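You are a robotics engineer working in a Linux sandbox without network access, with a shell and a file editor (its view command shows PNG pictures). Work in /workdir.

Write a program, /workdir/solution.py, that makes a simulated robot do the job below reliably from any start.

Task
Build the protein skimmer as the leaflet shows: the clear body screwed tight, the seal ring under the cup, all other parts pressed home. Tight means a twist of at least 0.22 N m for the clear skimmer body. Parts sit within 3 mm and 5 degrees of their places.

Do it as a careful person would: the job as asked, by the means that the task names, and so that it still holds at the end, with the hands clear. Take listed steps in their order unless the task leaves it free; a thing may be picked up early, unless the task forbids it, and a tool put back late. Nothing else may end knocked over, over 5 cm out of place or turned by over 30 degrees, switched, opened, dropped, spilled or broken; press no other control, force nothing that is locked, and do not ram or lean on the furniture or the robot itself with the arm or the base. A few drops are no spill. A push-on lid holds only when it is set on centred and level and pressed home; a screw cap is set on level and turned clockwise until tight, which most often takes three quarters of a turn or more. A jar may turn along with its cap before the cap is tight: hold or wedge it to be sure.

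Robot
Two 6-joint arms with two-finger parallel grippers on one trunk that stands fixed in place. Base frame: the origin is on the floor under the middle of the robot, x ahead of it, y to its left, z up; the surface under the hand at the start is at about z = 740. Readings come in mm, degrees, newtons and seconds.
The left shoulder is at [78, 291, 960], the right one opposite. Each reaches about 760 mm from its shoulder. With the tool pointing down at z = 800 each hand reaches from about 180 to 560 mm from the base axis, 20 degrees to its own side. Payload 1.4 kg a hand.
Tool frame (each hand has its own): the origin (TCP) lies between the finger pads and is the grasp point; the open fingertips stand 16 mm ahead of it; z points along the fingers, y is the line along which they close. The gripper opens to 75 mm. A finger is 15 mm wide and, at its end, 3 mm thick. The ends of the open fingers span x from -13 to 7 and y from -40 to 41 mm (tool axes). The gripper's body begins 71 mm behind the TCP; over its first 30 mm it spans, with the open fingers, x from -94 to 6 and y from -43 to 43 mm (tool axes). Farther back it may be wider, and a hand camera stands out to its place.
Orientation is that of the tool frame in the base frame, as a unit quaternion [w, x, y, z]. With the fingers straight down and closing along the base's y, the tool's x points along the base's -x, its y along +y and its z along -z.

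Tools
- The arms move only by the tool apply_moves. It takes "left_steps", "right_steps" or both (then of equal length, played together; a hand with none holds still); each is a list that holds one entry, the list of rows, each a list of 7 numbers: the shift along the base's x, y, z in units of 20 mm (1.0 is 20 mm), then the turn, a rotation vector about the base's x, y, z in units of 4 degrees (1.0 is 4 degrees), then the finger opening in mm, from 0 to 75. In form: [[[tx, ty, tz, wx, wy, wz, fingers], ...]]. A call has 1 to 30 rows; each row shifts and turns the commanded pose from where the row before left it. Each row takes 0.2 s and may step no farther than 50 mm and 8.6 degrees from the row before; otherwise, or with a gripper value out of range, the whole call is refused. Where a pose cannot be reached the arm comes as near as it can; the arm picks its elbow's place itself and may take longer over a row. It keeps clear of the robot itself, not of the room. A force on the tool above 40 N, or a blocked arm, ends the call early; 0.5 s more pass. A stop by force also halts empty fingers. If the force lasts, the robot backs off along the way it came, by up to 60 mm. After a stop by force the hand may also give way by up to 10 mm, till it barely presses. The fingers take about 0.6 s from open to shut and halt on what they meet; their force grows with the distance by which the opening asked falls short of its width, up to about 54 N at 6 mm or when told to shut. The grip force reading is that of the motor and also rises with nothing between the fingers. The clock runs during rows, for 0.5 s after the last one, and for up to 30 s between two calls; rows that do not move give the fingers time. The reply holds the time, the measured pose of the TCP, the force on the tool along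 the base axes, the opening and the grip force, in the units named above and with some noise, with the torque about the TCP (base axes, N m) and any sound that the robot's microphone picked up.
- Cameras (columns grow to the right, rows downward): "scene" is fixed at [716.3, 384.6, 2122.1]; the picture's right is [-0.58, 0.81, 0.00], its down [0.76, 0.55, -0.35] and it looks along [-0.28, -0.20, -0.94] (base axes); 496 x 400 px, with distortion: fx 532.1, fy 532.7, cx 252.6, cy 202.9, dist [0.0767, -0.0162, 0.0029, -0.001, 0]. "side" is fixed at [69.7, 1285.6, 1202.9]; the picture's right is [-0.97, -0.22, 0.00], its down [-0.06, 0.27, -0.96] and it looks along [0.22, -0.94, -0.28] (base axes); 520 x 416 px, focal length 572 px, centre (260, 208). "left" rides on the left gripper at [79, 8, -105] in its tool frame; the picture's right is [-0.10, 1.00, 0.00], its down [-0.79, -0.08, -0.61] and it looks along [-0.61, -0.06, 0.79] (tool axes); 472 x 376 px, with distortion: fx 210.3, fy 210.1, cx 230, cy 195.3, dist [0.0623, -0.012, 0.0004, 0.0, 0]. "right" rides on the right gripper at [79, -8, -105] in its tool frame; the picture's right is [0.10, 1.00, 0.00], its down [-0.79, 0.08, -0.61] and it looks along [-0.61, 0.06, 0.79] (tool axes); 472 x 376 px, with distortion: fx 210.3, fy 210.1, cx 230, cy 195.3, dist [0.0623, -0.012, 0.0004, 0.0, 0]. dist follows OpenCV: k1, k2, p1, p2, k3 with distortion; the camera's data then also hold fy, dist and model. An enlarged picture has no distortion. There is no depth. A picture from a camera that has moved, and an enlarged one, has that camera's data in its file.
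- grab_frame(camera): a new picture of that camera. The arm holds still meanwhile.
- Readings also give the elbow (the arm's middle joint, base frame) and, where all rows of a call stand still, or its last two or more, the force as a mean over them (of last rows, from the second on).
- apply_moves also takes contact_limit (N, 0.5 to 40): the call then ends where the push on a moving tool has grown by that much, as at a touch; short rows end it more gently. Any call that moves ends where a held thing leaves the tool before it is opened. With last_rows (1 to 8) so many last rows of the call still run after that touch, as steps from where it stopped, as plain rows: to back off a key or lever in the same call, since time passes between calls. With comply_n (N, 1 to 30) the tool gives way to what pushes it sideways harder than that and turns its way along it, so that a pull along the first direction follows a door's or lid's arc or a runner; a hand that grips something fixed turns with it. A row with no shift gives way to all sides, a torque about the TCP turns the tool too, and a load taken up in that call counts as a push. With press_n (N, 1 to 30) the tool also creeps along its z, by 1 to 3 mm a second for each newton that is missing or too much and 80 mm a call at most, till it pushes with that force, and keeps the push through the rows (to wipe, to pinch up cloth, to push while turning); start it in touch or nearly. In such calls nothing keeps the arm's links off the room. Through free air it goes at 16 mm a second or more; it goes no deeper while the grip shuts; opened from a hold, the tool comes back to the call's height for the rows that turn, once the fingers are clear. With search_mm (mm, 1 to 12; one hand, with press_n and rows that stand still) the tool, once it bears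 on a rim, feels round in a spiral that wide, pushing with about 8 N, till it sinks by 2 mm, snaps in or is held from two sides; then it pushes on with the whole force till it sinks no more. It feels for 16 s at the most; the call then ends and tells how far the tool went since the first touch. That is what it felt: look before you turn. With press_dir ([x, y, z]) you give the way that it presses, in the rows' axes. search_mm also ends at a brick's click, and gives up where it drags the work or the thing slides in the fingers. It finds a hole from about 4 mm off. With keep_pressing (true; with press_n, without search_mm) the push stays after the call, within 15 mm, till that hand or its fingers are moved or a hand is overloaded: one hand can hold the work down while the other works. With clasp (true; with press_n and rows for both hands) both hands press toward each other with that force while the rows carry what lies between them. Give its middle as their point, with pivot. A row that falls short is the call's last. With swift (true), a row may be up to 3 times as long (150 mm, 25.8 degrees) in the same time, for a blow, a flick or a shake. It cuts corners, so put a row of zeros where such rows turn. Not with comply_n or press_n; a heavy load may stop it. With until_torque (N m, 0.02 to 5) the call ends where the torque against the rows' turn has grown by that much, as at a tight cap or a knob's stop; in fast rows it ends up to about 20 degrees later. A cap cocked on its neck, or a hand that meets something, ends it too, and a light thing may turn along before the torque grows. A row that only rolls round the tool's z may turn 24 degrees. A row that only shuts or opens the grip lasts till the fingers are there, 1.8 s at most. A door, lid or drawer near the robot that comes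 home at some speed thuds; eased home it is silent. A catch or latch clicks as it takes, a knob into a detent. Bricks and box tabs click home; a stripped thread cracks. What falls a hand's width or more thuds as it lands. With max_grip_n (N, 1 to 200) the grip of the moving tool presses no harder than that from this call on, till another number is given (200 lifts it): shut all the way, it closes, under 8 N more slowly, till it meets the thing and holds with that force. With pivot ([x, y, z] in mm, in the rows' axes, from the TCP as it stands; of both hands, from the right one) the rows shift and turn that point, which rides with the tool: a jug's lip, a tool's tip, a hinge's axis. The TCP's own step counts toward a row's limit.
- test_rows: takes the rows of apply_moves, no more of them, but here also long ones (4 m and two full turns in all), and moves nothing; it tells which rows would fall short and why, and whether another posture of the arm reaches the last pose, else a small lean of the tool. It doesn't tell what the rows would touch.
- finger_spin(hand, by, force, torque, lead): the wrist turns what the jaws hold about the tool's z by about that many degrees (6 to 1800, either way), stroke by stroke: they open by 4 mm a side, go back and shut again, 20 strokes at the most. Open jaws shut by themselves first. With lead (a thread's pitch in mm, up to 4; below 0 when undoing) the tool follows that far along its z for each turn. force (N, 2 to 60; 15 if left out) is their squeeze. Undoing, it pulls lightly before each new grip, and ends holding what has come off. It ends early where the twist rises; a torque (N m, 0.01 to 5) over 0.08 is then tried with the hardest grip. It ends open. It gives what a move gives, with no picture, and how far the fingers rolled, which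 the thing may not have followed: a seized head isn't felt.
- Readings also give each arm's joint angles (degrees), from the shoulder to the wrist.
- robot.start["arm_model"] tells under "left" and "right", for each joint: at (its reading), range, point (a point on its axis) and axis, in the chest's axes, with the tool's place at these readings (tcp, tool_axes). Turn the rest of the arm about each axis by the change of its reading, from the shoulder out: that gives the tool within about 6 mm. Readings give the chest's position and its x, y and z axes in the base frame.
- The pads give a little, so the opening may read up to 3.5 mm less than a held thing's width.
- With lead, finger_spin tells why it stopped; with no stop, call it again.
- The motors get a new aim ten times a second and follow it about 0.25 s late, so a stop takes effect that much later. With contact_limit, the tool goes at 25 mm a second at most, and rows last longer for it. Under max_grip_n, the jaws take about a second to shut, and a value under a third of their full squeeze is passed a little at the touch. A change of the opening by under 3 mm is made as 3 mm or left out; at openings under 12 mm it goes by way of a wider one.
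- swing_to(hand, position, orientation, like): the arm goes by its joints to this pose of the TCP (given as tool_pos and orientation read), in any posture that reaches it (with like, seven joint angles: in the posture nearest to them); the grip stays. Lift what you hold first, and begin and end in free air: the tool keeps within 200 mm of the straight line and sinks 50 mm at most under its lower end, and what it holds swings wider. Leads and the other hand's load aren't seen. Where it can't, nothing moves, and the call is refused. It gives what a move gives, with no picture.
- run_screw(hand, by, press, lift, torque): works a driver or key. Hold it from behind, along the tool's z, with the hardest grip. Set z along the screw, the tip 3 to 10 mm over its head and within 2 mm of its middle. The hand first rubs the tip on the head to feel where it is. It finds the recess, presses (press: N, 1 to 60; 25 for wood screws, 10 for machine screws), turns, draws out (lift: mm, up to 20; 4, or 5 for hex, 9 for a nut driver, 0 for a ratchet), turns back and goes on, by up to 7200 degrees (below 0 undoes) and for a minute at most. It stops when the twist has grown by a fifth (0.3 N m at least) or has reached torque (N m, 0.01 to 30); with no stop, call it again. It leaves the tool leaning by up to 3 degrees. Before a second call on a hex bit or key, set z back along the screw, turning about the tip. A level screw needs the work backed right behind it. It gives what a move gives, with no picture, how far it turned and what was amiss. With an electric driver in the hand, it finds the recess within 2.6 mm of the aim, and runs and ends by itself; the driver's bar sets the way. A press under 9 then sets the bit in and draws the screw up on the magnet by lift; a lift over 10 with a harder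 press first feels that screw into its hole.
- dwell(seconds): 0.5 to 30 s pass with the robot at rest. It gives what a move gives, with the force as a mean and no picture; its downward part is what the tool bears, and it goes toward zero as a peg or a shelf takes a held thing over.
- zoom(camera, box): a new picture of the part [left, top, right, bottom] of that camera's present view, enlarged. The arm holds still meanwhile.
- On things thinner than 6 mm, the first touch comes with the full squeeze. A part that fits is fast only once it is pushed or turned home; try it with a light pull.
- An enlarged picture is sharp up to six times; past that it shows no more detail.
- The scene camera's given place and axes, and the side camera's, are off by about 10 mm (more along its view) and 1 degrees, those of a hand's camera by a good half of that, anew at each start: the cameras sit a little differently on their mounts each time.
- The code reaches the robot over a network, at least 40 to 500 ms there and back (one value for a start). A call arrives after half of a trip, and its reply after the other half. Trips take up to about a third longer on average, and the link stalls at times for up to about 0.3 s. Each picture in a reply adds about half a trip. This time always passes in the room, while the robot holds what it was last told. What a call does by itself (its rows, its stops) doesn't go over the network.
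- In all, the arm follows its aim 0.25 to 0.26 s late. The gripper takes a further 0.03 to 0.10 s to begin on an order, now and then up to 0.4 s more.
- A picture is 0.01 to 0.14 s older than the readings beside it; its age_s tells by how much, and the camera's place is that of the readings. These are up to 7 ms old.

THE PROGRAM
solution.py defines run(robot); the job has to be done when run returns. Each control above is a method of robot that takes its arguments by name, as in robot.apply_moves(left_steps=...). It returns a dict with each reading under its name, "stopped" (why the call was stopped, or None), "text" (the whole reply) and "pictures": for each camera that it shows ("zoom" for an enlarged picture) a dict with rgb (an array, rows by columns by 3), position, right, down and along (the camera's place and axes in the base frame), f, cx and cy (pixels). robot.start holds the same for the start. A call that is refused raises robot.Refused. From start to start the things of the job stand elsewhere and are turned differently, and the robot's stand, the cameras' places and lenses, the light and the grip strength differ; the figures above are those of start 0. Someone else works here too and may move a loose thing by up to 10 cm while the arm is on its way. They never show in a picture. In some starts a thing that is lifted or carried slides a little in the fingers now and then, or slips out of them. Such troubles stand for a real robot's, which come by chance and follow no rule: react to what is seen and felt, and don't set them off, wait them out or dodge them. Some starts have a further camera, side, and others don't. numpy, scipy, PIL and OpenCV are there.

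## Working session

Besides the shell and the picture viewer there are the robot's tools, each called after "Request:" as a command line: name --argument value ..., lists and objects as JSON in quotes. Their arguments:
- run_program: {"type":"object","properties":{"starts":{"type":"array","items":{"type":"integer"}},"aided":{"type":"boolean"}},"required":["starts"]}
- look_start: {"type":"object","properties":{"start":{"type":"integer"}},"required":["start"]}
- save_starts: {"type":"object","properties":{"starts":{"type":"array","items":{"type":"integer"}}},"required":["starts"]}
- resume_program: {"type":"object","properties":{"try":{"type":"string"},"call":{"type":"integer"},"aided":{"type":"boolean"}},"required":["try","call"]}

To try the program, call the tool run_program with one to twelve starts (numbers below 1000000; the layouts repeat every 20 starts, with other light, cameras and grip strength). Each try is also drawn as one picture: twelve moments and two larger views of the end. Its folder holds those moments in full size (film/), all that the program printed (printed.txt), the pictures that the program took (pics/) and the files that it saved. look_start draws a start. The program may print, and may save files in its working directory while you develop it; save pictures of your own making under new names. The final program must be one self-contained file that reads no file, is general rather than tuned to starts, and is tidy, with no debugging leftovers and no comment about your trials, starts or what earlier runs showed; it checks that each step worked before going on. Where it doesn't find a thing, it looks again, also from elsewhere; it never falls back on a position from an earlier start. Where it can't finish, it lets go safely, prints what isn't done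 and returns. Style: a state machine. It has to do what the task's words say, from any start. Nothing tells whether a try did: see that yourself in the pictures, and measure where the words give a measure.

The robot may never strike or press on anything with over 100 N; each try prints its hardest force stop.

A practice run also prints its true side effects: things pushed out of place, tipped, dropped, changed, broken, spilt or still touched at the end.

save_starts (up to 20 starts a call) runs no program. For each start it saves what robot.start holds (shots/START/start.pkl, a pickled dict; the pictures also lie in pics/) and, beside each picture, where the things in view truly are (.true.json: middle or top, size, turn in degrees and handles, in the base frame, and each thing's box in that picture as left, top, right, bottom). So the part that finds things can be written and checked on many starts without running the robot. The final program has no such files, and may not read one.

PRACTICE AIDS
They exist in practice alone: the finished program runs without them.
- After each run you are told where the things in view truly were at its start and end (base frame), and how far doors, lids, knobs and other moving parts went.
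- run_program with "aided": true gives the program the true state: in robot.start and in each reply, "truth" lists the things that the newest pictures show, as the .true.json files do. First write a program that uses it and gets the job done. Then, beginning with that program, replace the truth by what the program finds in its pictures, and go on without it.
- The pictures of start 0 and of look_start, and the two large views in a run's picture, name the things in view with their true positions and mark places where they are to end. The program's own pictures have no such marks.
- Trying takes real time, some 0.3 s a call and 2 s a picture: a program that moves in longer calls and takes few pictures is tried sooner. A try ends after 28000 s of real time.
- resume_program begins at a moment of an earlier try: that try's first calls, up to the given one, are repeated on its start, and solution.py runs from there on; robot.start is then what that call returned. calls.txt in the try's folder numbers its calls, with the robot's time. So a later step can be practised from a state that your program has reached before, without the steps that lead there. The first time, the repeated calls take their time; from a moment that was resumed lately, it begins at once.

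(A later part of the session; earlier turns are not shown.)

```bash
cd /workdir && wc -l src/*.py && cat dev.sh build.sh && cat tmp/plan.py && cat src/z_dev.py
```

```text
   209 src/a_geom.py
   202 src/b_solids.py
   109 src/c_shapes.py
   229 src/d_vision.py
   169 src/e_search.py
   212 src/f_belief.py
   205 src/g_arm.py
   171 src/h_eyes.py
   364 src/i_plan.py
   549 src/j_job.py
   140 src/z_dev.py
  2559 total
#!/bin/bash
# usage: dev.sh 'python option lines' -> solution.py with the development wrapper
cd /workdir; python3 - "$1" <<'P'
import sys
open('tmp/z.py','w').write(open('src/z_dev.py').read().replace('#OPTIONS',sys.argv[1]))
P
./build.sh src/[a-y]_*.py tmp/z.py
#!/bin/bash
# usage: build.sh file... -> solution.py
cd /workdir; for f in "$@"; do cat $f; echo; echo; done | sed -e :a -e '/^\n*$/{$d;N;ba' -e '}' > solution.py; python3 -c "import ast;ast.parse(open('/workdir/solution.py').read())"
exec(open('/workdir/exp/dev.py').read())
class R: pass
def setup(s):
    robot=R(); robot.start=pickle.load(open(f'shots/{s}/start.pkl','rb'))
    B=Belief(); parts={n:Part(B,n) for n in SHAPES}; arms={h:Arm(robot,B,h) for h in SHOULDER}
    f=f'tmp/lay{s}.pkl'
    if not os.path.exists(f):
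        v=View(pickle.load(open(f'tmp/mos{s}.pkl','rb'))); S=Search(v); W=[]; found={}
        for n in ('leaflet','base','holder','body','muffler','lid','plate','knob','cup','pipe'):
            r=S.find(n,W); found[n]=r[0][1] if r and r[0][0]>.3 else true_things(survey_truth(s).values())[n].T; W.append(Thing(SHAPES[n],found[n]))
        pass
        pickle.dump((found,S.near_edge()),open(f,'wb'))
    found,edge=pickle.load(open(f,'rb'))
    for n,T in found.items():
        if n in('ring','tube'): parts[n].put(T); parts[n].found=True
        else: parts[n].stand(T,1,DEG)
    P=Planner(parts,arms); P.near_edge=edge
    for a in arms.values(): a.linkage.advance(joints(a.side,tool_pose((150,520*a.sign,1020),-15*a.sign*DEG,22*DEG)))
    return parts,arms,P
def desc(m,part):
    T=part.T@m.hold; return '%s%d%s'%(m.side[0].upper(),round(angle_between(-m.hold[:3,2],EZ)/DEG),'m%d'%m.grasp.height if m.grasp.makeshift else '')
if __name__=='__main__':
  for s in map(int,sys.argv[1:]):
    parts,arms,P=setup(s); t0=time.time(); names=list(SEATS)
    m=P.base_move(names); out=['edge %d cost %.0f'%(P.near_edge,P.cost)]
    if m: out.append(desc(m,parts['base'])+'->(%d,%d,%d)'%(*m.goal[:2,3],azimuth(m.goal[:3,0])/DEG)); parts['base'].put(m.goal)
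    out.append('%.0fs'%(time.time()-t0))
    for n in names:
        o=n+':'
        for k in range(5):
            try: m=P.next_move(n)
            except Trouble as e: o+='FAIL'; break
            if k==0: o+='[%.0f]'%P.cost
            o+=desc(m,parts[n])+('>' if m.goal is not None else '')
            if m.goal is None: break
            parts[n].put(m.goal)
        parts[n].put(home_pose(n,parts['base'].T)); out.append(o)
    print(s,'%.0fs'%(time.time()-t0),*out,flush=True)
# ---- development wrapper (not in the final program)
import pickle, time, io, os, traceback
np.set_printoptions(precision=2, suppress=True, linewidth=200, legacy="1.25")
RESUME = None
STOP_AT = None
#OPTIONS
LOG = {"calls": [], "sights": [], "states": []}
COUNT = [0]
TRUTH = {}
NAMES={'skimmer base':'base','black seal ring':'ring','red bubble plate':'plate','clear skimmer body':'body','collection cup':'cup','red cup lid':'lid','grey drain pipe':'pipe','red level knob':'knob','blue air tube':'tube','white air muffler':'muffler','skimmer parts holder':'holder'}
_print = print
def print(*a, **k):
    def f(x):
        if isinstance(x, (float, np.floating)): return "%.2f" % x
        if isinstance(x, tuple): return "(" + ", ".join(str(f(y)) for y in x) + ")"
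        return x
    with open("trace.txt", "a") as out: _print("[%d]" % COUNT[0], *map(f, a), file=out)
    if a and isinstance(a[0], str) and (":" in a[0] or a[0].startswith("The")): _print("[%d]" % COUNT[0], *map(f, a))

class Recorder:
    def __init__(self, robot):
        self._robot, self.start, self.Refused = robot, robot.start, robot.Refused
    def __getattr__(self, name):
        if name.startswith("_"): raise AttributeError(name)
        def call(**kw):
            reply = getattr(self._robot, name)(**kw)
            COUNT[0] += 1
            slim = {k: v for k, v in reply.items() if k != "pictures"}
            slim["pictures"] = {c: {k: v for k, v in p.items() if k != "rgb"} for c, p in reply.get("pictures", {}).items()}
            LOG["calls"].append((COUNT[0], name, kw, slim))
            for t in reply.get("truth") or []:
                if t["name"] in NAMES: TRUTH[NAMES[t["name"]]] = t
            if name not in ("zoom", "grab_frame"):
                side = kw.get("hand") or ("left" if "left_steps" in kw else "right")
                rows = kw.get(side + "_steps", [[]])[0]
                extra = {k: v for k, v in reply.items() if "sound" in k or "heard" in k}
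                print("   ~", name[:5], side[0], len(rows), "t%.0f" % reply["time_s"], np.array(reply[side + "_tool_pos"]), "F", np.array(reply[side + "_ft_force"]),
                      "M", np.array(reply[side + "_ft_torque"]), "w", reply[side + "_width"], reply[side + "_grasp_force"], (reply["stopped"] or "")[:70], extra or "", [l for l in reply["text"].split("\n") if "out of reach" in l or "felt" in l] or "")
            return reply
        return call

class _P(pickle.Pickler):
    def persistent_id(self, o):
        if isinstance(o, type) and globals().get(o.__name__) is o and o.__module__ == Assembly.__module__: return ("class", o.__name__)
        if isinstance(o, Recorder): return ("robot", 0)
        if isinstance(o, np.ndarray) and o.ndim == 3 and o.size > 100000: return ("none", 0)
        if isinstance(o, list):
            for n, s in SHAPES.items():
                if o is s: return ("shape", n)
def _load(data, robot):
    class U(pickle.Unpickler):
        def persistent_load(self, i):
            return {"class": lambda: globals()[i[1]], "robot": lambda: robot, "none": lambda: None, "shape": lambda: SHAPES[i[1]]}[i[0]]()
    return U(io.BytesIO(data)).load()

_fits = []
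_Fit_init = Fit.__init__
def _fit(self, *a, **k):
    _Fit_init(self, *a, **k); _fits.append(self)
Fit.__init__ = _fit
_sight = Eyes.sight
def _logged_sight(self, view, camera, part, *a, **k):
    del _fits[:]
    C, T0 = camera.T.copy(), part.T.copy()
    world = [(p.name, p.T.copy(), 0) for p in self.parts.values() if p.known and p is not part] + [("fingers", m.fingers.T.copy(), m.width) for m in self.arms.values() if m.fingers is not part]
    result = _sight(self, view, camera, part, *a, **k)
    best = max(_fits, key=lambda f: f.support - f.surprise / 200) if _fits else None
    group = bool(a and a[0] or k.get("group"))
    if best is not None:
        LOG["sights"].append(dict(call=COUNT[0], world=world, cam=camera.name, part=part.name, group=group, result=result, C=C, T0=T0, T=best.T, width=self.arms[camera.name].width if camera.name in self.arms else 0,
                                  support=best.support, surprise=best.surprise, count=best.count))
        _seen.append("%s%s%s %.2f/%.0f/%d/%.1f" % ("*" if group else "", part.name, "" if result == SEEN else "!" + result, best.support, best.surprise, best.count, norm(best.twist[:3])))
    else: _seen.append(part.name + "-")
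    return result
_seen = []
Eyes.sight = _logged_sight
def _wrap_look(name):
    inner = getattr(Eyes, name)
    def outer(self, cam, *a, **k):
        del _seen[:]
        r = inner(self, cam, *a, **k)
        print("   o", name, cam, "; ".join(_seen))
        return r
    setattr(Eyes, name, outer)
for _n in ("look", "glance", "examine"): _wrap_look(_n)

JOB = [None]
_follow = Arm.follow_up
def _follow_up(self, reply, options):
    try: return _follow(self, reply, options)
    finally:
        job = JOB[0]
        if job and job.part and job.part.name in SEATS and self is job.arm and job.misfit()[0] < 8 and job.misfit()[1] < 30: print("        misfit", job.misfit())
Arm.follow_up = _follow_up
class _Stop(BaseException): pass
def _wrap_state(name):
    inner = getattr(Assembly, name)
    @functools.wraps(inner)
    def outer(self, *a):
        JOB[0] = self
        buf = io.BytesIO(); _P(buf).dump(self)
        part = self.part.name if self.part else ""
        LOG["states"].append((COUNT[0], name, part, buf.getvalue()))
        if TRUTH and part in TRUTH and name not in ("reach", "close_in"):
            t, b = TRUTH[part], TRUTH.get("base", {})
            print("   truth", t["centre"], t["tilt"], t["yaw"], t["foot_top_z"], "base", b.get("centre"), b.get("yaw"), b.get("tilt"))
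        print("==", name, part, self.arm.side if self.arm else "", "wall %.0f cpu %.0f" % (time.time() - T0[0], time.process_time()), self.misfit() if part in SEATS else "")
        if STOP_AT and STOP_AT(self, name, part): raise _Stop
        try: return inner(self, *a)
        except Exception as e:
            if not isinstance(e, Trouble): _print(traceback.format_exc())
            raise
    setattr(Assembly, name, outer)
for _n in "survey calibrate choose reach close_in grasp set_down line_up press screw set_on regrip tamp slip_on release recover finish give_up put_by explore feel".split():
    if hasattr(Assembly, _n): _wrap_state(_n)
T0 = [time.time()]

def run(robot):
    robot = Recorder(robot)
    try:
        if RESUME:
            def off(r):
                log = pickle.load(open("/workdir/runs/%s/log.pkl" % r[0], "rb"))
                last = [c[3] for c in log["calls"] if c[0] <= r[1] and "time_s" in c[3]][-1]
                return abs(last["time_s"] - robot.start.get("time_s", 0))
            chosen = min(RESUME, key=off) if isinstance(RESUME, list) else RESUME
            log = pickle.load(open("/workdir/runs/%s/log.pkl" % chosen[0], "rb"))
            call, state, _, data = [s for s in log["states"] if s[0] == chosen[1] and (len(chosen) < 3 or s[1] == chosen[2])][0]
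            COUNT[0] = call
            job = _load(data, robot)
            job.run(getattr(job, state))
        else:
            Assembly(robot).run()
    except _Stop:
        pass
    except Exception:
        _print(traceback.format_exc())
    finally:
        pickle.dump(LOG, open("log.pkl", "wb"))
        _print("wall %.0f cpu %.0f calls %d" % (time.time() - T0[0], time.process_time(), COUNT[0]))
```

```bash
cd /workdir && cat src/j_job.py
```

```text
# ------------------------------------------------------------------ the job

SEARCH_ORDER = ("leaflet", "base", "holder", "ring", "tube", "body", "muffler", "lid", "plate", "knob", "cup", "pipe")
LOOKOUTS = ((290, 250, -15, 0), (350, 130, -85, 10), (340, 330, 35, 5), (330, 200, -20, 25))  # x, y, facing, lean
FAR_LOOKOUTS = ((420, 440, 15, 10), (440, 200, -15, 15), (280, 480, 60, 5), (250, 60, -70, 0))
PUSHES = (5, 11, 17, 24, 30, 34)  # N
SCREW_STEP, PITCH = 3 * DEG, 3.0
SCREW_PUSH, HOLD_DOWN = 10.0, 28.0  # N at first and at most; the push keeps the base from turning along
SNUG, FIRM, TIGHT = 0.17, 0.33, 0.42  # N m as read, which includes up to 0.08 of friction in the wrist
MOST_TRIES, MOST_STROKES = 14, 20  # for one step of the leaflet


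class Assembly:
    """The state machine. Each state is a method that returns the next one; Trouble leads to `recover`.

    survey > calibrate > explore > choose > reach > close_in > grasp
    grasp > set_down > choose                        to turn a part or to pass it to the other arm
    grasp > line_up > press > release > choose       the ring needs no pressing
    grasp > line_up > set_on > screw <> regrip > release > choose
    close_in > tamp > release > choose               if the ring hangs on the neck
    choose > finish
    """

    def __init__(self, robot):
        self.robot = robot
        belief = Belief()
        self.parts = {name: Part(belief, name) for name in SHAPES}
        self.arms = {side: Arm(robot, belief, side) for side in SHOULDER}
        self.eyes = Eyes(robot, belief, self.parts, self.arms)
        self.planner = Planner(self.parts, self.arms)
        self.todo = list(SEATS)
        self.tally = collections.Counter()  # of tries, troubles, pushes and strokes in the present step
        self.calibrated = self.sited = False
        self.part, self.arm, self.helper, self.move = self.parts["base"], self.arms["left"], None, None

    def run(self, state=None):
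        state = state or self.survey
        while state:
            try:
                state = state()
            except Exception as trouble:  # whatever it is, the hands must end up safe
                print(f"{state.__name__}: {trouble}")
                self.tally.update(("tries", "troubles"))
                state = self.recover if self.tally["tries"] < MOST_TRIES else self.give_up

    # ---- moving

    def go(self, arm, T):
        arm.travel(self.planner.route(arm, arm.linkage.solve(T)))

    def park(self, arm):
        x, lean = (340, 0) if arm.held else (150, 22)  # a load stays over the table
        goal = joints(arm.side, tool_pose((x, 520 * arm.sign, 1020), -15 * DEG * arm.sign, lean * DEG))
        if np.abs(arm.q - goal).max() > 5 * DEG:
            arm.travel(self.planner.route(arm, goal))

    def go_to_lookout(self, arm, x, y, facing, lean):
        self.go(arm, tool_pose((x, y * arm.sign, 1000), facing * DEG * arm.sign, lean * DEG))

    def post_helper(self, tool, rise):
        """The other hand takes up a place from which it sees the joint from the side."""
        helper, seat = self.planner.other(self.arm), SEATS[self.part.name]
        mouth = self.seat(seat.mouth)
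        marks = at(mouth, heading(np.arange(8) * 45 * DEG) * (seat.radius + 6) + 2 * EZ)
        postures = self.arm.linkage.solve(np.array([tool, shifted(tool, rise * EZ), backed(tool, BACK_OFF)]))
        helper.opening, self.helper = 75.0, None
        for q in self.planner.lookout(helper, mouth[:3, 3], marks, postures):
            with contextlib.suppress(Trouble):
                helper.travel(self.planner.route(helper, q))
                self.eyes.glance(helper.side)
                self.helper = helper
                return
        self.park(helper)

    def draw_back(self):
        """Draws the hand back along its fingers, as far as the joints allow."""
        tools = np.array([backed(self.arm.T, far) for far in np.linspace(BACK_OFF, LEAST_BACK_OFF, 4)])
        fine = joint_room(self.arm.linkage.solve(tools[:-1])) > 2 * DEG
        self.arm.glide(tools[np.r_[fine, True].argmax()], step=6.0)

    def bear(self, start, end):
        """Changes the push on the part, along the axis of its seat, from one force to another."""
        goal = self.on_axis()
        forces = np.linspace(start, end, 2 + int(abs(end - start) / 3))[1:]
        self.arm.trace([self.tool_for(goal)] * len(forces), -forces[:, None] * goal[:3, 2], goal[:3, 3])

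    # ---- the part and its seat

    def seat(self, height=None):
        """The pose of the part on the axis of its seat: at home, or at a height."""
        seat = SEATS[self.part.name]
        return self.parts[seat.onto].T @ pose((seat.x, 0, seat.home if height is None else height))

    def misfit(self):
        """How far the part is beside the axis of its seat, how far above home, and how far tilted in degrees."""
        local = inv(self.seat()) @ self.part.T
        return vec(norm(local[:2, 3]), local[2, 3], angle_between(local[:3, 2], EZ) / DEG)

    def entered(self):
        """Whether the part has gone in at the mouth of its seat."""
        seat = SEATS.get(self.part.name)
        return bool(seat) and (np.abs(self.misfit()) < (5, seat.mouth - seat.home - 2.5, 10)).all()

    def aligned(self, goal):
        """The part's pose at a goal; a round part keeps its spin."""
        part = self.part
        return pose(goal[:3, 3], turn_onto(part.axis, goal[:3, 2]) @ part.T[:3, :3]) if part.name in ROUND else goal

    def tool_for(self, goal):
        return self.aligned(goal) @ inv(self.part.local)

    def on_axis(self):
        """The pose on the axis of the seat that is nearest to the part."""
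        return self.aligned(self.seat(SEATS[self.part.name].home + self.misfit()[1]))

    # ---- looking

    def watch(self, camera, part):
        """Makes sure that a thing is where it is thought to be, or has only been nudged."""
        if part.slant > 45:
            part.jostle(0.7, DEG)
        if self.eyes.look(camera, [part])[part.name] == MISSING:
            if self.loose(part):
                part.jostle(5, 4 * DEG)
            if self.eyes.look(camera, [part])[part.name] == MISSING:
                raise Trouble(f"the {part.name} is not where it was")

    def look_about(self):
        """The working hand takes its bearings, and the scene camera checks on loose things that it misses."""
        for name, result in self.eyes.glance(self.arm.side).items():
            if result == MISSING and not self.parts[name].parent and not self.tally["troubles"]:
                self.watch("scene", self.parts[name])

    def loose(self, part):
        return part is not self.arm.held and (part.name in self.todo or part.name not in SEATS)

    def missing(self):
        return [self.parts[name] for name in SEARCH_ORDER if not self.parts[name].known]

    def seek(self, camera, view):
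        """Looks for the missing things: in the holder, on their seats and all over the table."""
        search = Search(view)
        for part in self.missing():
            places = [("holder", IN_HOLDER[part.name])] if part.name in IN_HOLDER else []
            if part is self.part and part.name in self.todo:
                seat = SEATS[part.name]
                places.append((seat.onto, (seat.x, 0, seat.home + 2)))
            if part.known or any(self.eyes.finds_on(camera, part, self.parts[on], place) for on, place in places):
                continue
            if self.loose(part):
                self.eyes.finds_on_table(camera, part, search)
        return search

    def allow_slide(self, shift, turn):
        """The held part may have slid between the pads."""
        T = self.arm.T
        droop, roll = (turn if free else 0.2 * DEG for free in (self.move.grasp.out, self.part.name not in ROUND))
        self.part.loosen((shift, 0.1, shift), (droop, turn, roll), T[:3, :3], at(T, PINCH))

    def check_load(self):
        """Finds out how the part lies in the fingers."""
        for shift, turn in ((1, 2 * DEG), (3, 9 * DEG)):
            self.allow_slide(shift, turn)
            if self.eyes.look(self.arm.side, [self.arm.fingers, self.part])[self.part.name] != MISSING:
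                return

    def measure(self, closely):
        """Looks at the part and its seat with both hands' cameras, and tells whether any sees the part."""
        seat = SEATS[self.part.name]
        onto = self.parts[seat.onto]
        rim = heading(np.arange(8) * 45 * DEG) * seat.radius
        points = np.vstack([at(self.seat(seat.mouth - 8), rim), at(self.part.T, rim + 8 * EZ), at(self.part.T, rim)])
        if not closely:
            points = np.vstack([at(thing.T, thing.corners()) for thing in (onto, self.part)])
        things = [self.parts["base"]] * (seat.onto != "base") + [onto, self.part]
        seen = [self.eyes.look(arm.side, things, points, 8.0) for arm in (self.arm, self.helper) if arm]
        results = {view[onto.name] for view in seen}
        if MISSING in results and SEEN not in results and not any(view["base"] == SEEN for view in seen):
            raise Trouble(f"the {onto.name} is not where it was")
        return any(view[self.part.name] == SEEN for view in seen)

    # ---- gripping

    def take_hold(self):
        """Shuts the fingers on the part, which centres it between them."""
        arm, part, grasp = self.arm, self.part, self.move.grasp
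        arm.grip(0)
        if not 0.8 * grasp.width - 1.5 < arm.width < grasp.width + 2.5:
            raise Trouble(f"the fingers have missed the {part.name}")
        arm.held, arm.held_width = part, arm.width
        part.hand_over(arm.linkage)
        part.loosen((1, 3, 0.5), 2 * DEG, arm.T[:3, :3], at(arm.T, PINCH))
        jaws = arm.T[:3, 1]
        pinched = at(part.T, EX * grasp.x + EZ * at(inv(part.local), PINCH + EZ * grasp.shallow)[2])
        pinched += jaws * math.copysign(grasp.out, jaws @ (arm.T[:3, 3] - pinched))
        centred = turned(part.T, turn_onto(part.axis, unit(part.axis - jaws * (jaws @ part.axis))), pinched)
        part.pin(shifted(centred, jaws * (jaws @ (arm.T[:3, 3] - pinched))), pinched, (50, 0.4, 50),
                 (0.7 * DEG, 1, 0.7 * DEG), arm.T[:3, :3], arm.linkage)

    def let_go(self, parent):
        """Opens the fingers. A body that is left on its thread is known to be in line with the base."""
        arm, part = self.arm, self.part
        arm.held = None
        part.hand_over(parent)
        arm.grip(self.move.grasp.opening)
        if parent and part.name == "body":
            part.loosen(3, 2 * DEG)
            part.pin(self.on_axis(), part.origin, (0.2, 0.2, 9), (0.2 * DEG, 0.2 * DEG, 9), other=parent)

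    # ---- states: finding things

    def survey(self):
        """With the arms out of the way: makes sure of the known things, and searches for the others."""
        for arm in self.arms.values():
            self.park(arm)
        for name in SEARCH_ORDER:
            part = self.parts[name]
            if part.known and self.loose(part):
                part.jostle(3, 3 * DEG)
                if self.eyes.examine("scene", part) == MISSING:
                    part.forget()
        self.sited &= self.parts["base"].known
        if self.missing():
            self.planner.near_edge = self.seek("scene", self.eyes.overview("scene")).near_edge()
        return self.explore if self.calibrated else self.calibrate

    def calibrate(self):
        """Each hand looks at its fingers, and at the table from a few postures."""
        for arm in self.arms.values():
            tips = at(arm.T, [(x, y, z) for x, z in ((7, 16), (-40, -25)) for y in (-45, 45)])
            for _ in range(2):
                self.eyes.look(arm.side, [arm.fingers], tips)
            lost = True
            for lookout in LOOKOUTS:
                self.go_to_lookout(arm, *lookout)
                lost = not self.eyes.glance(arm.side, lost) and lost
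            if lost:
                raise Trouble(f"the {arm.side} hand's camera finds nothing")
            self.park(arm)
        self.calibrated = True
        return self.explore

    def explore(self):
        """Searches from elsewhere for what the scene camera has not found: from the side, and by the hands."""
        def complete():
            return all(self.parts[name].known for name in ["base", *self.todo])

        if not complete() and "side" in self.eyes.cameras and self.eyes.glance("side", lost=True):
            self.seek("side", self.eyes.overview("side"))
        for arm in self.arms.values():
            for lookout in LOOKOUTS + FAR_LOOKOUTS:
                if not complete():
                    self.go_to_lookout(arm, *lookout)
                    self.eyes.glance(arm.side)
                    self.seek(arm.side, self.eyes.cameras[arm.side].view())
            self.park(arm)
        return self.choose

    # ---- states: taking a part

    def choose(self):
        """Decides what to move next, with which arm, and where to."""
        if not self.todo:
            return self.finish
        self.tally["tries"] += 1
        if self.tally["tries"] > MOST_TRIES:
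            return self.give_up
        for name in ("base", self.todo[0]):
            if not self.parts[name].known:
                self.eyes.demand -= 0.1
                raise Trouble(f"the {name} is nowhere to be seen")
        bare = "plate" in self.todo and self.parts["plate"].parent is not self.parts["base"]
        move = self.planner.base_move(self.todo) if bare and not self.sited else None
        self.sited = move is None
        if self.arm.held:
            return self.line_up if self.sited and self.move.goal is None else self.put_by
        if self.todo[0] == "ring" and self.parts["ring"].parent is self.parts["body"]:
            jaws = heading(azimuth(self.parts["ring"].axis) + self.tally["tamps"] // 2 * 60 * DEG)
            self.part, self.move = self.parts["body"], self.planner.astride(jaws)
        else:
            self.part = self.parts["base" if move else self.todo[0]]
            self.move = move or self.planner.next_move(self.part.name)
        self.arm, self.helper = self.arms[self.move.side], None
        return self.reach

    def reach(self):
        """Brings the open fingers around the part, looking at it on the way."""
        arm, part, hold = self.arm, self.part, self.move.hold
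        self.park(self.planner.other(arm))
        arm.opening = self.move.grasp.opening
        high = shifted(backed(part.T @ hold, BACK_OFF), LIFT * EZ)
        if joint_room(arm.linkage.solve(high)) > 3 * DEG:
            self.go(arm, high)
            self.look_about()
            self.watch(arm.side, part)
        self.go(arm, backed(part.T @ hold, BACK_OFF))
        self.watch(arm.side, part)
        goal = backed(part.T @ hold, 26)
        arm.settle(goal, at(goal, PINCH), goal[:3, 2], (2, 3), tries=2)
        self.watch(arm.side, part)
        arm.glide(backed(part.T @ hold, 4), step=3.0)
        return self.close_in

    def close_in(self):
        """Puts the pads right where they are to pinch."""
        arm, part = self.arm, self.part
        for _ in range(3):
            goal = part.T @ self.move.hold
            arm.settle(goal, at(goal, PINCH), goal[:3, 2], (1.3, 1.2))
            self.watch(arm.side, part)
            if (arm.miss(part.T @ self.move.hold, at(goal, PINCH), goal[:3, 2]) < (2.0, 1.8)).all():
                break
        if self.move.grasp.dip:
            arm.glide(shifted(part.T @ self.move.hold, -self.move.grasp.dip * EZ), step=1.0)
        return self.tamp if self.move.grasp == COLLAR else self.grasp

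    def grasp(self):
        """Takes the part and lifts it, unless it is in its seat already."""
        entered = self.entered()
        self.take_hold()
        self.arm.heard = ""
        if entered:
            return self.screw if self.part.name == "body" else self.press
        self.arm.glide(shifted(self.arm.T, LIFT * EZ), step=5.0)
        self.check_load()
        return self.line_up if self.move.goal is None else self.set_down

    def put_by(self):
        """Finds a place for a part that can't go where it was meant to."""
        self.move = self.planner.lay_by(self.arm, self.move.grasp)
        return self.set_down

    def set_down(self):
        """Stands or lays the part on the table."""
        arm, part, goal = self.arm, self.part, self.move.goal
        cost, tool = self.planner.placing(arm, self.move.grasp, goal, LIFT)
        if cost == np.inf:
            return self.put_by
        self.go(arm, shifted(tool, (LIFT - 5) * EZ))
        self.check_load()
        self.look_about()
        tool = shifted(self.tool_for(goal), arm.overhang * EZ)
        arm.settle(shifted(tool, 10 * EZ), at(goal, middle(part.name)), -EZ, (2, 2))
        arm.glide(shifted(tool, -2 * EZ), step=2.0)
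        if arm.weight:
            arm.trace([arm.T] * 2, -arm.weight * EZ, part.middle)
        self.let_go(None)
        self.draw_back()
        self.sited |= part.name == "base"
        part.rest = part.nearest_rest()
        part.loosen(2, 3 * DEG, pivot=part.middle)
        part.pin(part.rest_pose(), part.middle, (50, 50, 0.2), (0.2 * DEG, 0.2 * DEG, 1))
        if part.slant > 45:
            part.jostle(8, 6 * DEG)
            self.eyes.look("scene", [part])
        self.watch(arm.side, part)
        return self.choose

    # ---- states: fitting it

    def line_up(self):
        """Brings the part just over its seat, guided by both hands' cameras."""
        arm, part, seat = self.arm, self.part, SEATS[self.part.name]
        rise = seat.clear - seat.home + HOVER
        cost, tool = self.planner.placing(arm, self.move.grasp, self.seat(seat.home + seat.drop), rise)
        if cost == np.inf:
            return self.put_by
        self.go(arm, shifted(tool, rise * EZ))
        self.check_load()
        self.watch(arm.side, self.parts["base"])
        self.post_helper(tool, rise)
        self.allow_slide(1, 2 * DEG)
        self.measure(False)
        if seat.clear > seat.mouth:
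            self.hover(seat.clear + 4, 2.0)
        if part.name == "ring":  # it falls down the neck by itself
            self.hover(seat.mouth + arm.overhang + 2.5, 0.55)
            return self.release
        self.hover(seat.mouth + 4, 0.8)
        return self.set_on if part.name == "body" else self.press

    def hover(self, height, tolerance):
        """Holds the part on the axis of its seat at a height."""
        arm = self.arm
        for _ in range(4):
            goal = self.seat(height)
            arm.settle(self.tool_for(goal), goal[:3, 3], -goal[:3, 2], (tolerance, 2.5))
            self.allow_slide(0.3, 0.5 * DEG)
            if not self.measure(True):
                self.check_load()
            goal = self.seat(height)
            if arm.miss(self.tool_for(goal), goal[:3, 3], goal[:3, 2])[0] < 1.3 * tolerance:
                return

    def press(self):
        """Pushes the part home, harder and harder till it snaps in."""
        arm, force = self.arm, 0
        arm.glide(self.tool_for(self.seat()), step=1.5)
        for more in PUSHES:
            if "snap" in arm.heard:
                break
            if force and not self.entered():
                return self.feel
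            self.bear(force, more)
            force = more
        self.bear(force, 0)
        self.tally["pushes"] += 1
        if "snap" not in arm.heard and self.tally["pushes"] < 2:
            raise Trouble(f"the {self.part.name} has not snapped in")
        return self.release

    def feel(self):
        """The part bears on the rim of its seat, so it feels round for the way in."""
        arm, seat = self.arm, SEATS[self.part.name]
        self.bear(0, 0)
        arm.send([joints(arm.side, arm.command)] * 3, press_n=8, search_mm=5, press_dir=[0.0, 0.0, -1.0])
        depth = seat.mouth - seat.home - self.misfit()[1]
        arm.pin_command()
        if depth < 2.5:
            raise Trouble(f"the {self.part.name} does not go in")
        self.allow_slide(2, 3 * DEG)
        self.part.pin(self.on_axis(), self.part.origin, (0.3, 0.3, 9), 1, other=self.parts["base"])
        return self.release if "snap" in arm.heard else self.press

    def tamp(self):
        """The fingers centre the ring by closing on the collar below it, and then push it down from the rim."""
        arm, tool = self.arm, self.part.T @ self.move.hold
        self.part = self.parts["ring"]
        self.tally["tamps"] += 1
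        arm.grip(COLLAR.width - 2)
        arm.grip(60)
        over = shifted(tool, 36 * EZ)
        arm.glide(over, step=4.0)
        arm.settle(over, at(over, PINCH), -EZ, (1, 2))
        for opening in (41, 44):
            arm.grip(opening)
            arm.glide(shifted(tool, 17 * EZ), step=1.5)
            arm.glide(over, step=4.0)
        return self.release

    def set_on(self):
        """Lowers the body on to its thread."""
        self.arm.glide(self.tool_for(self.seat(SEATS["body"].home + 4)), step=1.5)
        self.measure(True)
        if not self.entered():
            raise Trouble("the body does not go on to its thread")
        self.park(self.planner.other(self.arm))
        self.helper = None
        return self.screw

    def screw(self):
        """One clockwise stroke. Toward the end of the thread it goes step by step, reading the twist after each."""
        arm, seat, push = self.arm, self.on_axis(), SCREW_PUSH
        self.tally["strokes"] += 1
        if self.tally["strokes"] % MOST_STROKES == 0:
            raise Trouble("the body does not get tight")
        tools = self.planner.sweep(arm, self.tool_for(seat), seat, -SCREW_STEP)[1:]
        free = (min(self.misfit()[1], 4.5) - 1.8) / PITCH * 2 * math.pi / SCREW_STEP
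        self.bear(0, push)
        while len(tools):
            count = int(np.clip(free, 1, 15))
            arm.trace(tools[:count], -push * seat[:3, 2], seat[:3, 3])
            tools, free, twist = tools[count:], free - count, arm.torque @ seat[:3, 2]
            self.tally["firm"] += twist > FIRM
            if twist > TIGHT or self.tally["firm"] > 3:
                self.bear(push, 0)
                return self.release
            if twist > SNUG:
                free, push = 0, min(push + 5, HOLD_DOWN)
        self.bear(push, 0)
        return self.regrip

    def regrip(self):
        """The open fingers go back round the body for the next stroke."""
        arm, part, base = self.arm, self.part, self.parts["base"]

        def straight_over():
            spun = azimuth((inv(part.T) @ arm.T)[:3, 0]) + math.pi
            return part.T @ GRASPS["body"][0].hold(spun)

        self.let_go(base)
        base.jostle(1.5, 3 * DEG)
        arm.trace(self.planner.sweep(arm, shifted(straight_over(), 3 * EZ), part.T, 7 * DEG))
        self.measure(False)
        goal = straight_over()
        arm.settle(goal, at(goal, PINCH), goal[:3, 2], (1.2, 1.5))
        self.take_hold()
        return self.screw

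    def release(self):
        """Lets go of the part and checks where it sits."""
        part, onto = self.part, self.parts[SEATS[self.part.name].onto]
        self.let_go(onto)
        self.draw_back()
        self.parts["base"].jostle(*((2, 6 * DEG) if part.name == "body" else (1, 0.7 * DEG)))
        if part.name == "ring":
            self.watch(self.arm.side, onto)
            askew = self.seat(127) @ spin(2, np.arange(0, 360, 45) * DEG) @ spin(1, 18 * DEG)
            part.put(self.eyes.likeliest(self.arm.side, part, [self.seat(), *askew]), onto)
        part.loosen((1, 1, 3), 2 * DEG)
        seen = [self.measure(closely) for closely in (False, True)]
        if not any(seen) or (np.abs(self.misfit()) > ((4, 4, 6) if "snap" in self.arm.heard else (3, 2.5, 5))).any():
            if part.name == "ring" and self.tally["tamps"] < 4:
                return self.choose
            raise Trouble(f"the {part.name} does not sit as it should")
        part.pin(self.aligned(self.seat()), part.origin, 0.3, (0.3 * DEG, 0.3 * DEG, 9), other=onto)
        self.todo.remove(part.name)
        self.tally.clear()
        self.planner.mishaps.clear()
        self.eyes.demand = CONVINCING
        return self.choose

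    # ---- states: trouble and the end

    def recover(self):
        """Gets the working hand clear. It leaves a part that is in its seat, and keeps one that is not."""
        arm, self.helper = self.arm, None
        self.planner.mishaps.append(arm.T)
        for each in self.arms.values():
            each.pin_command()
        if arm.held and self.entered():
            self.let_go(self.parts[SEATS[self.part.name].onto])
            self.part.loosen(1, 2 * DEG)
        elif self.move and not arm.held:
            arm.grip(max(arm.opening, self.move.grasp.opening))
        way_out = self.planner.way_out(arm)
        if way_out is not None:
            arm.glide(way_out, step=6.0)
        return self.survey

    def give_up(self):
        """Sets down what is held and takes the hands away."""
        with contextlib.suppress(Trouble, self.robot.Refused):
            self.recover()
        for _ in range(3):
            with contextlib.suppress(Trouble, self.robot.Refused):
                if self.arm.held:
                    self.put_by()()
        return self.finish

    def finish(self):
        for arm in self.arms.values():
            with contextlib.suppress(Trouble, self.robot.Refused):
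                self.park(arm)
        print("Not fitted: " + ", ".join(self.todo) if self.todo else "The skimmer is built.")


def run(robot):
    Assembly(robot).run()
```

```bash
cd /workdir && export OMP_NUM_THREADS=1; cat exp/dev.py | head -40; (timeout 560 python3 tmp/plan.py 0 1 2 3 4 5 6 7 8 9 > tmp/p0.txt 2>&1 &  timeout 560 python3 tmp/plan.py 10 11 12 13 14 15 16 17 18 19 > tmp/p1.txt 2>&1; wait); cat tmp/p0.txt tmp/p1.txt
```

```text
# offline helpers
import glob, os, json, pickle, time, sys
def tool_axes(f,l): return tool_pose((0,0,0),f,l)[:3,:3]
for _f in sorted(glob.glob('/workdir/src/[a-y]_*.py')): exec(compile(open(_f).read(),_f,'exec'))
exec(open('/workdir/exp/common.py').read())
def draw(view,things,world=None,scale=2,crop=None):
    world=things if world is None else world
    im=cv2.resize(np.clip(view.rgb*(150/view.table.max()),0,255).astype(np.uint8),None,fx=scale,fy=scale,interpolation=cv2.INTER_CUBIC)
    for t in things:
        o=Outline(view,t,world,spacing=4)
        for p,tr in zip(o.pixels(),o.trust):
            cv2.circle(im,(int(((p[0]+.5)*scale-.5)*16),int(((p[1]+.5)*scale-.5)*16)),14,(0,255,0) if tr==1 else (255,255,0),-1,cv2.LINE_AA,4)
    return im
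def sheet(ims,cols,name='/workdir/tmp/a.png'):
    h=max(i.shape[0] for i in ims); w=max(i.shape[1] for i in ims)
    ims=[cv2.copyMakeBorder(i,0,h-i.shape[0],0,w-i.shape[1],0) for i in ims]
    while len(ims)%cols: ims.append(ims[0]*0)
    cv2.imwrite(name,np.vstack([np.hstack(ims[i:i+cols]) for i in range(0,len(ims),cols)])[:,:,::-1])
def aim_view(view,things,world,reach):
    sh,sc=best_shifts(view,things,world,reach)[0],0
    u=view.project(things[0].origin)
    view.T=turned(view.T,turn_onto(view.rays(u+sh),view.rays(u)),view.origin)
    return sh,sc
def calibrate(make,params,items,iters=3,reaches=(4,3),fixed=(),prior=1.5,verbose=True):
    """items: (view, thing, extra world, freedom factory); thing.shape is set from make(params)"""
    names=[n for n in params if n not in fixed]; p0=dict(params)
    for it in range(iters):
        shape=make(params); H=np.eye(len(names))/prior**2; g=np.array([(p0[n]-params[n])/prior**2 for n in names]); sup=[]
        alts=[make({**params,n:params[n]+0.02}) for n in names]
        for view,thing,extra,mk in items:
            if hasattr(thing,'w'): shape=make(params,thing.w); alts=[make({**params,n:params[n]+0.02},thing.w) for n in names]
            thing.shape=shape; world=[thing]+extra
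            fr=mk(view,thing); sup+=fit([(view,thing)],world,[fr],reaches)
            o=Outline(view,thing,world,spacing=3)
            if len(o)<10: continue
            o.search(reaches[-1]); m,w=o.misfit(1.5); sl=o.slopes(); pts=o.points()
            Jp=np.c_[sl,cross(pts-fr.pivot,sl)]@fr.basis*(1 if thing in fr.members else -1)
            sp=3*norm(thing.origin-view.origin)/view.f
            def allpts(sh):
                return [ (at(T,p),t@T[:3,:3].T) for s in sh if s.fitted for T in [thing.T@s.place] for p,t in s.edges(at(inv(T),view.origin),sp)]
0 19s edge 144 cost 20 6s plate:[5]L0 body:[11]L70>L0 ring:[5]R10 cup:[3]R10 lid:[4]R20 pipe:[4]L10 knob:[6]L0 tube:[3]R0 muffler:[15]R90>R40
1 19s edge 248 cost 26 R0->(360,-20,119) 6s plate:[6]L20 body:[10]R70>R0 ring:[5]R10 cup:[3]R10 lid:[5]R20 pipe:[5]L10 knob:[8]L30 tube:[3]R0 muffler:[11]L40>L20
2 24s edge 184 cost 21 6s plate:[5]L0 body:[17]L120>L60>L0 ring:[5]R10 cup:[3]R10 lid:[5]R20 pipe:[3]L10 knob:[6]L0 tube:[5]R20 muffler:[13]R50>R10
3 21s edge 228 cost 23 L0->(345,80,0) 6s plate:[5]L0 body:[9]L60>L0 ring:[6]R20 cup:[4]R20 lid:[5]R20 pipe:[4]L10 knob:[6]L10 tube:[3]R0 muffler:[15]R80>L40
4 16s edge 316 cost 31 R0->(390,-80,90) 5s plate:[6]R0 body:[9]R60>R0 ring:[6]R20 cup:[7]R40 lid:[8]R40 pipe:[4]L10 knob:[6]L10 tube:[4]R10 muffler:[14]R50
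5 18s edge 188 cost 22 L0->(300,100,0) 7s plate:[5]L0 body:[10]L70>L0 ring:[6]R20 cup:[4]R20 lid:[4]L10 pipe:[3]L10 knob:[5]L0 tube:[3]R0 muffler:[9]R40>L0
6 16s edge 212 cost 22 6s plate:[5]L0 body:[10]L80>L0 ring:[7]R20 cup:[4]R20 lid:[5]R20 pipe:[4]L10 knob:[6]L10 tube:[4]R10 muffler:[9]R40>R0
7 22s edge 256 cost 26 R10->(330,-140,90) 6s plate:[6]R0 body:[15]L110>L60>R0 ring:[4]R0 cup:[3]R10 lid:[4]R10 pipe:[7]L40 knob:[7]R0 tube:[3]R0 muffler:[10]R40
8 17s edge 188 cost 24 R0->(360,-20,45) 6s plate:[5]L0 body:[10]L50>L0 ring:[5]R10 cup:[4]R20 lid:[4]R20 pipe:[4]L10 knob:[6]L10 tube:[4]R10 muffler:[8]R40
9 25s edge 160 cost 25 6s plate:[5]L0 body:[16]L110>R60>R0 ring:[5]R0 cup:[3]R10 lid:[4]R20 pipe:[7]L30 knob:[10]R10 tube:[3]R0 muffler:[12]R50>R0
10 20s edge 156 cost 23 L0->(300,-60,75) 7s plate:[7]R20 body:[9]L70>R0 ring:[5]R0 cup:[3]R10 lid:[5]R20 pipe:[3]L10 knob:[6]L0 tube:[3]R10 muffler:[15]R90>R40
11 19s edge 248 cost 26 L0->(315,40,90) 5s plate:[5]L0 body:[10]L70>L0 ring:[5]R10 cup:[4]R10 lid:[6]R30 pipe:[4]L10 knob:[8]L30 tube:[4]R0 muffler:[9]R40
12 26s edge 264 cost 47 L0m37->(465,100,-105) 5s plate:[5]L0 body:[19]L100>L60>L0 ring:[5]L10 cup:[7]R40 lid:[8]R0>L20 pipe:[8]L40>L10 knob:[6]L10 tube:[6]L30 muffler:[17]R100>L40
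13 15s edge 240 cost 22 L0->(315,-60,90) 6s plate:[6]L20 body:[9]R50>R0 ring:[5]R0 cup:[4]R20 lid:[4]R10 pipe:[3]L10 knob:[6]L0 tube:[3]R0 muffler:[10]R50
14 16s edge 216 cost 18 6s plate:[6]L0 body:[9]L60>R0 ring:[5]R0 cup:[3]R10 lid:[4]R10 pipe:[4]L10 knob:[6]R0 tube:[3]R0 muffler:[8]R40
15 20s edge 276 cost 27 R0->(345,-80,90) 6s plate:[6]L0 body:[9]R70>R0 ring:[8]R30 cup:[3]R10 lid:[4]R10 pipe:[4]L10 knob:[6]R0 tube:[7]R30 muffler:[16]R100>R40
16 17s edge 196 cost 22 L0->(315,60,0) 6s plate:[6]L0 body:[9]L50>L0 ring:[6]R10 cup:[4]R20 lid:[4]R20 pipe:[4]L0 knob:[6]L0 tube:[3]R0 muffler:[9]R40>R0
17 28s edge 204 cost 27 L0->(315,-40,180) 6s plate:[5]L0 body:[22]L100m102>L60>R0 ring:[6]R20 cup:[3]R10 lid:[4]R10 pipe:[4]L10 knob:[6]R10 tube:[4]R0 muffler:[15]R110>L40
18 22s edge 300 cost 36 L10->(450,100,105) 6s plate:[5]L0 body:[10]L60>L0 ring:[8]R30 cup:[7]R40 lid:[4]L20 pipe:[4]L10 knob:[8]L30 tube:[5]R20 muffler:[15]R90>L40
19 26s edge 300 cost 42 L10->(375,-40,90) 5s plate:[6]L0 body:[26]L130m78>R60>R0 ring:[11]R40 cup:[3]R10 lid:[4]L20 pipe:[4]L10 knob:[10]L40 tube:[6]R30 muffler:[15]R90>R40
```

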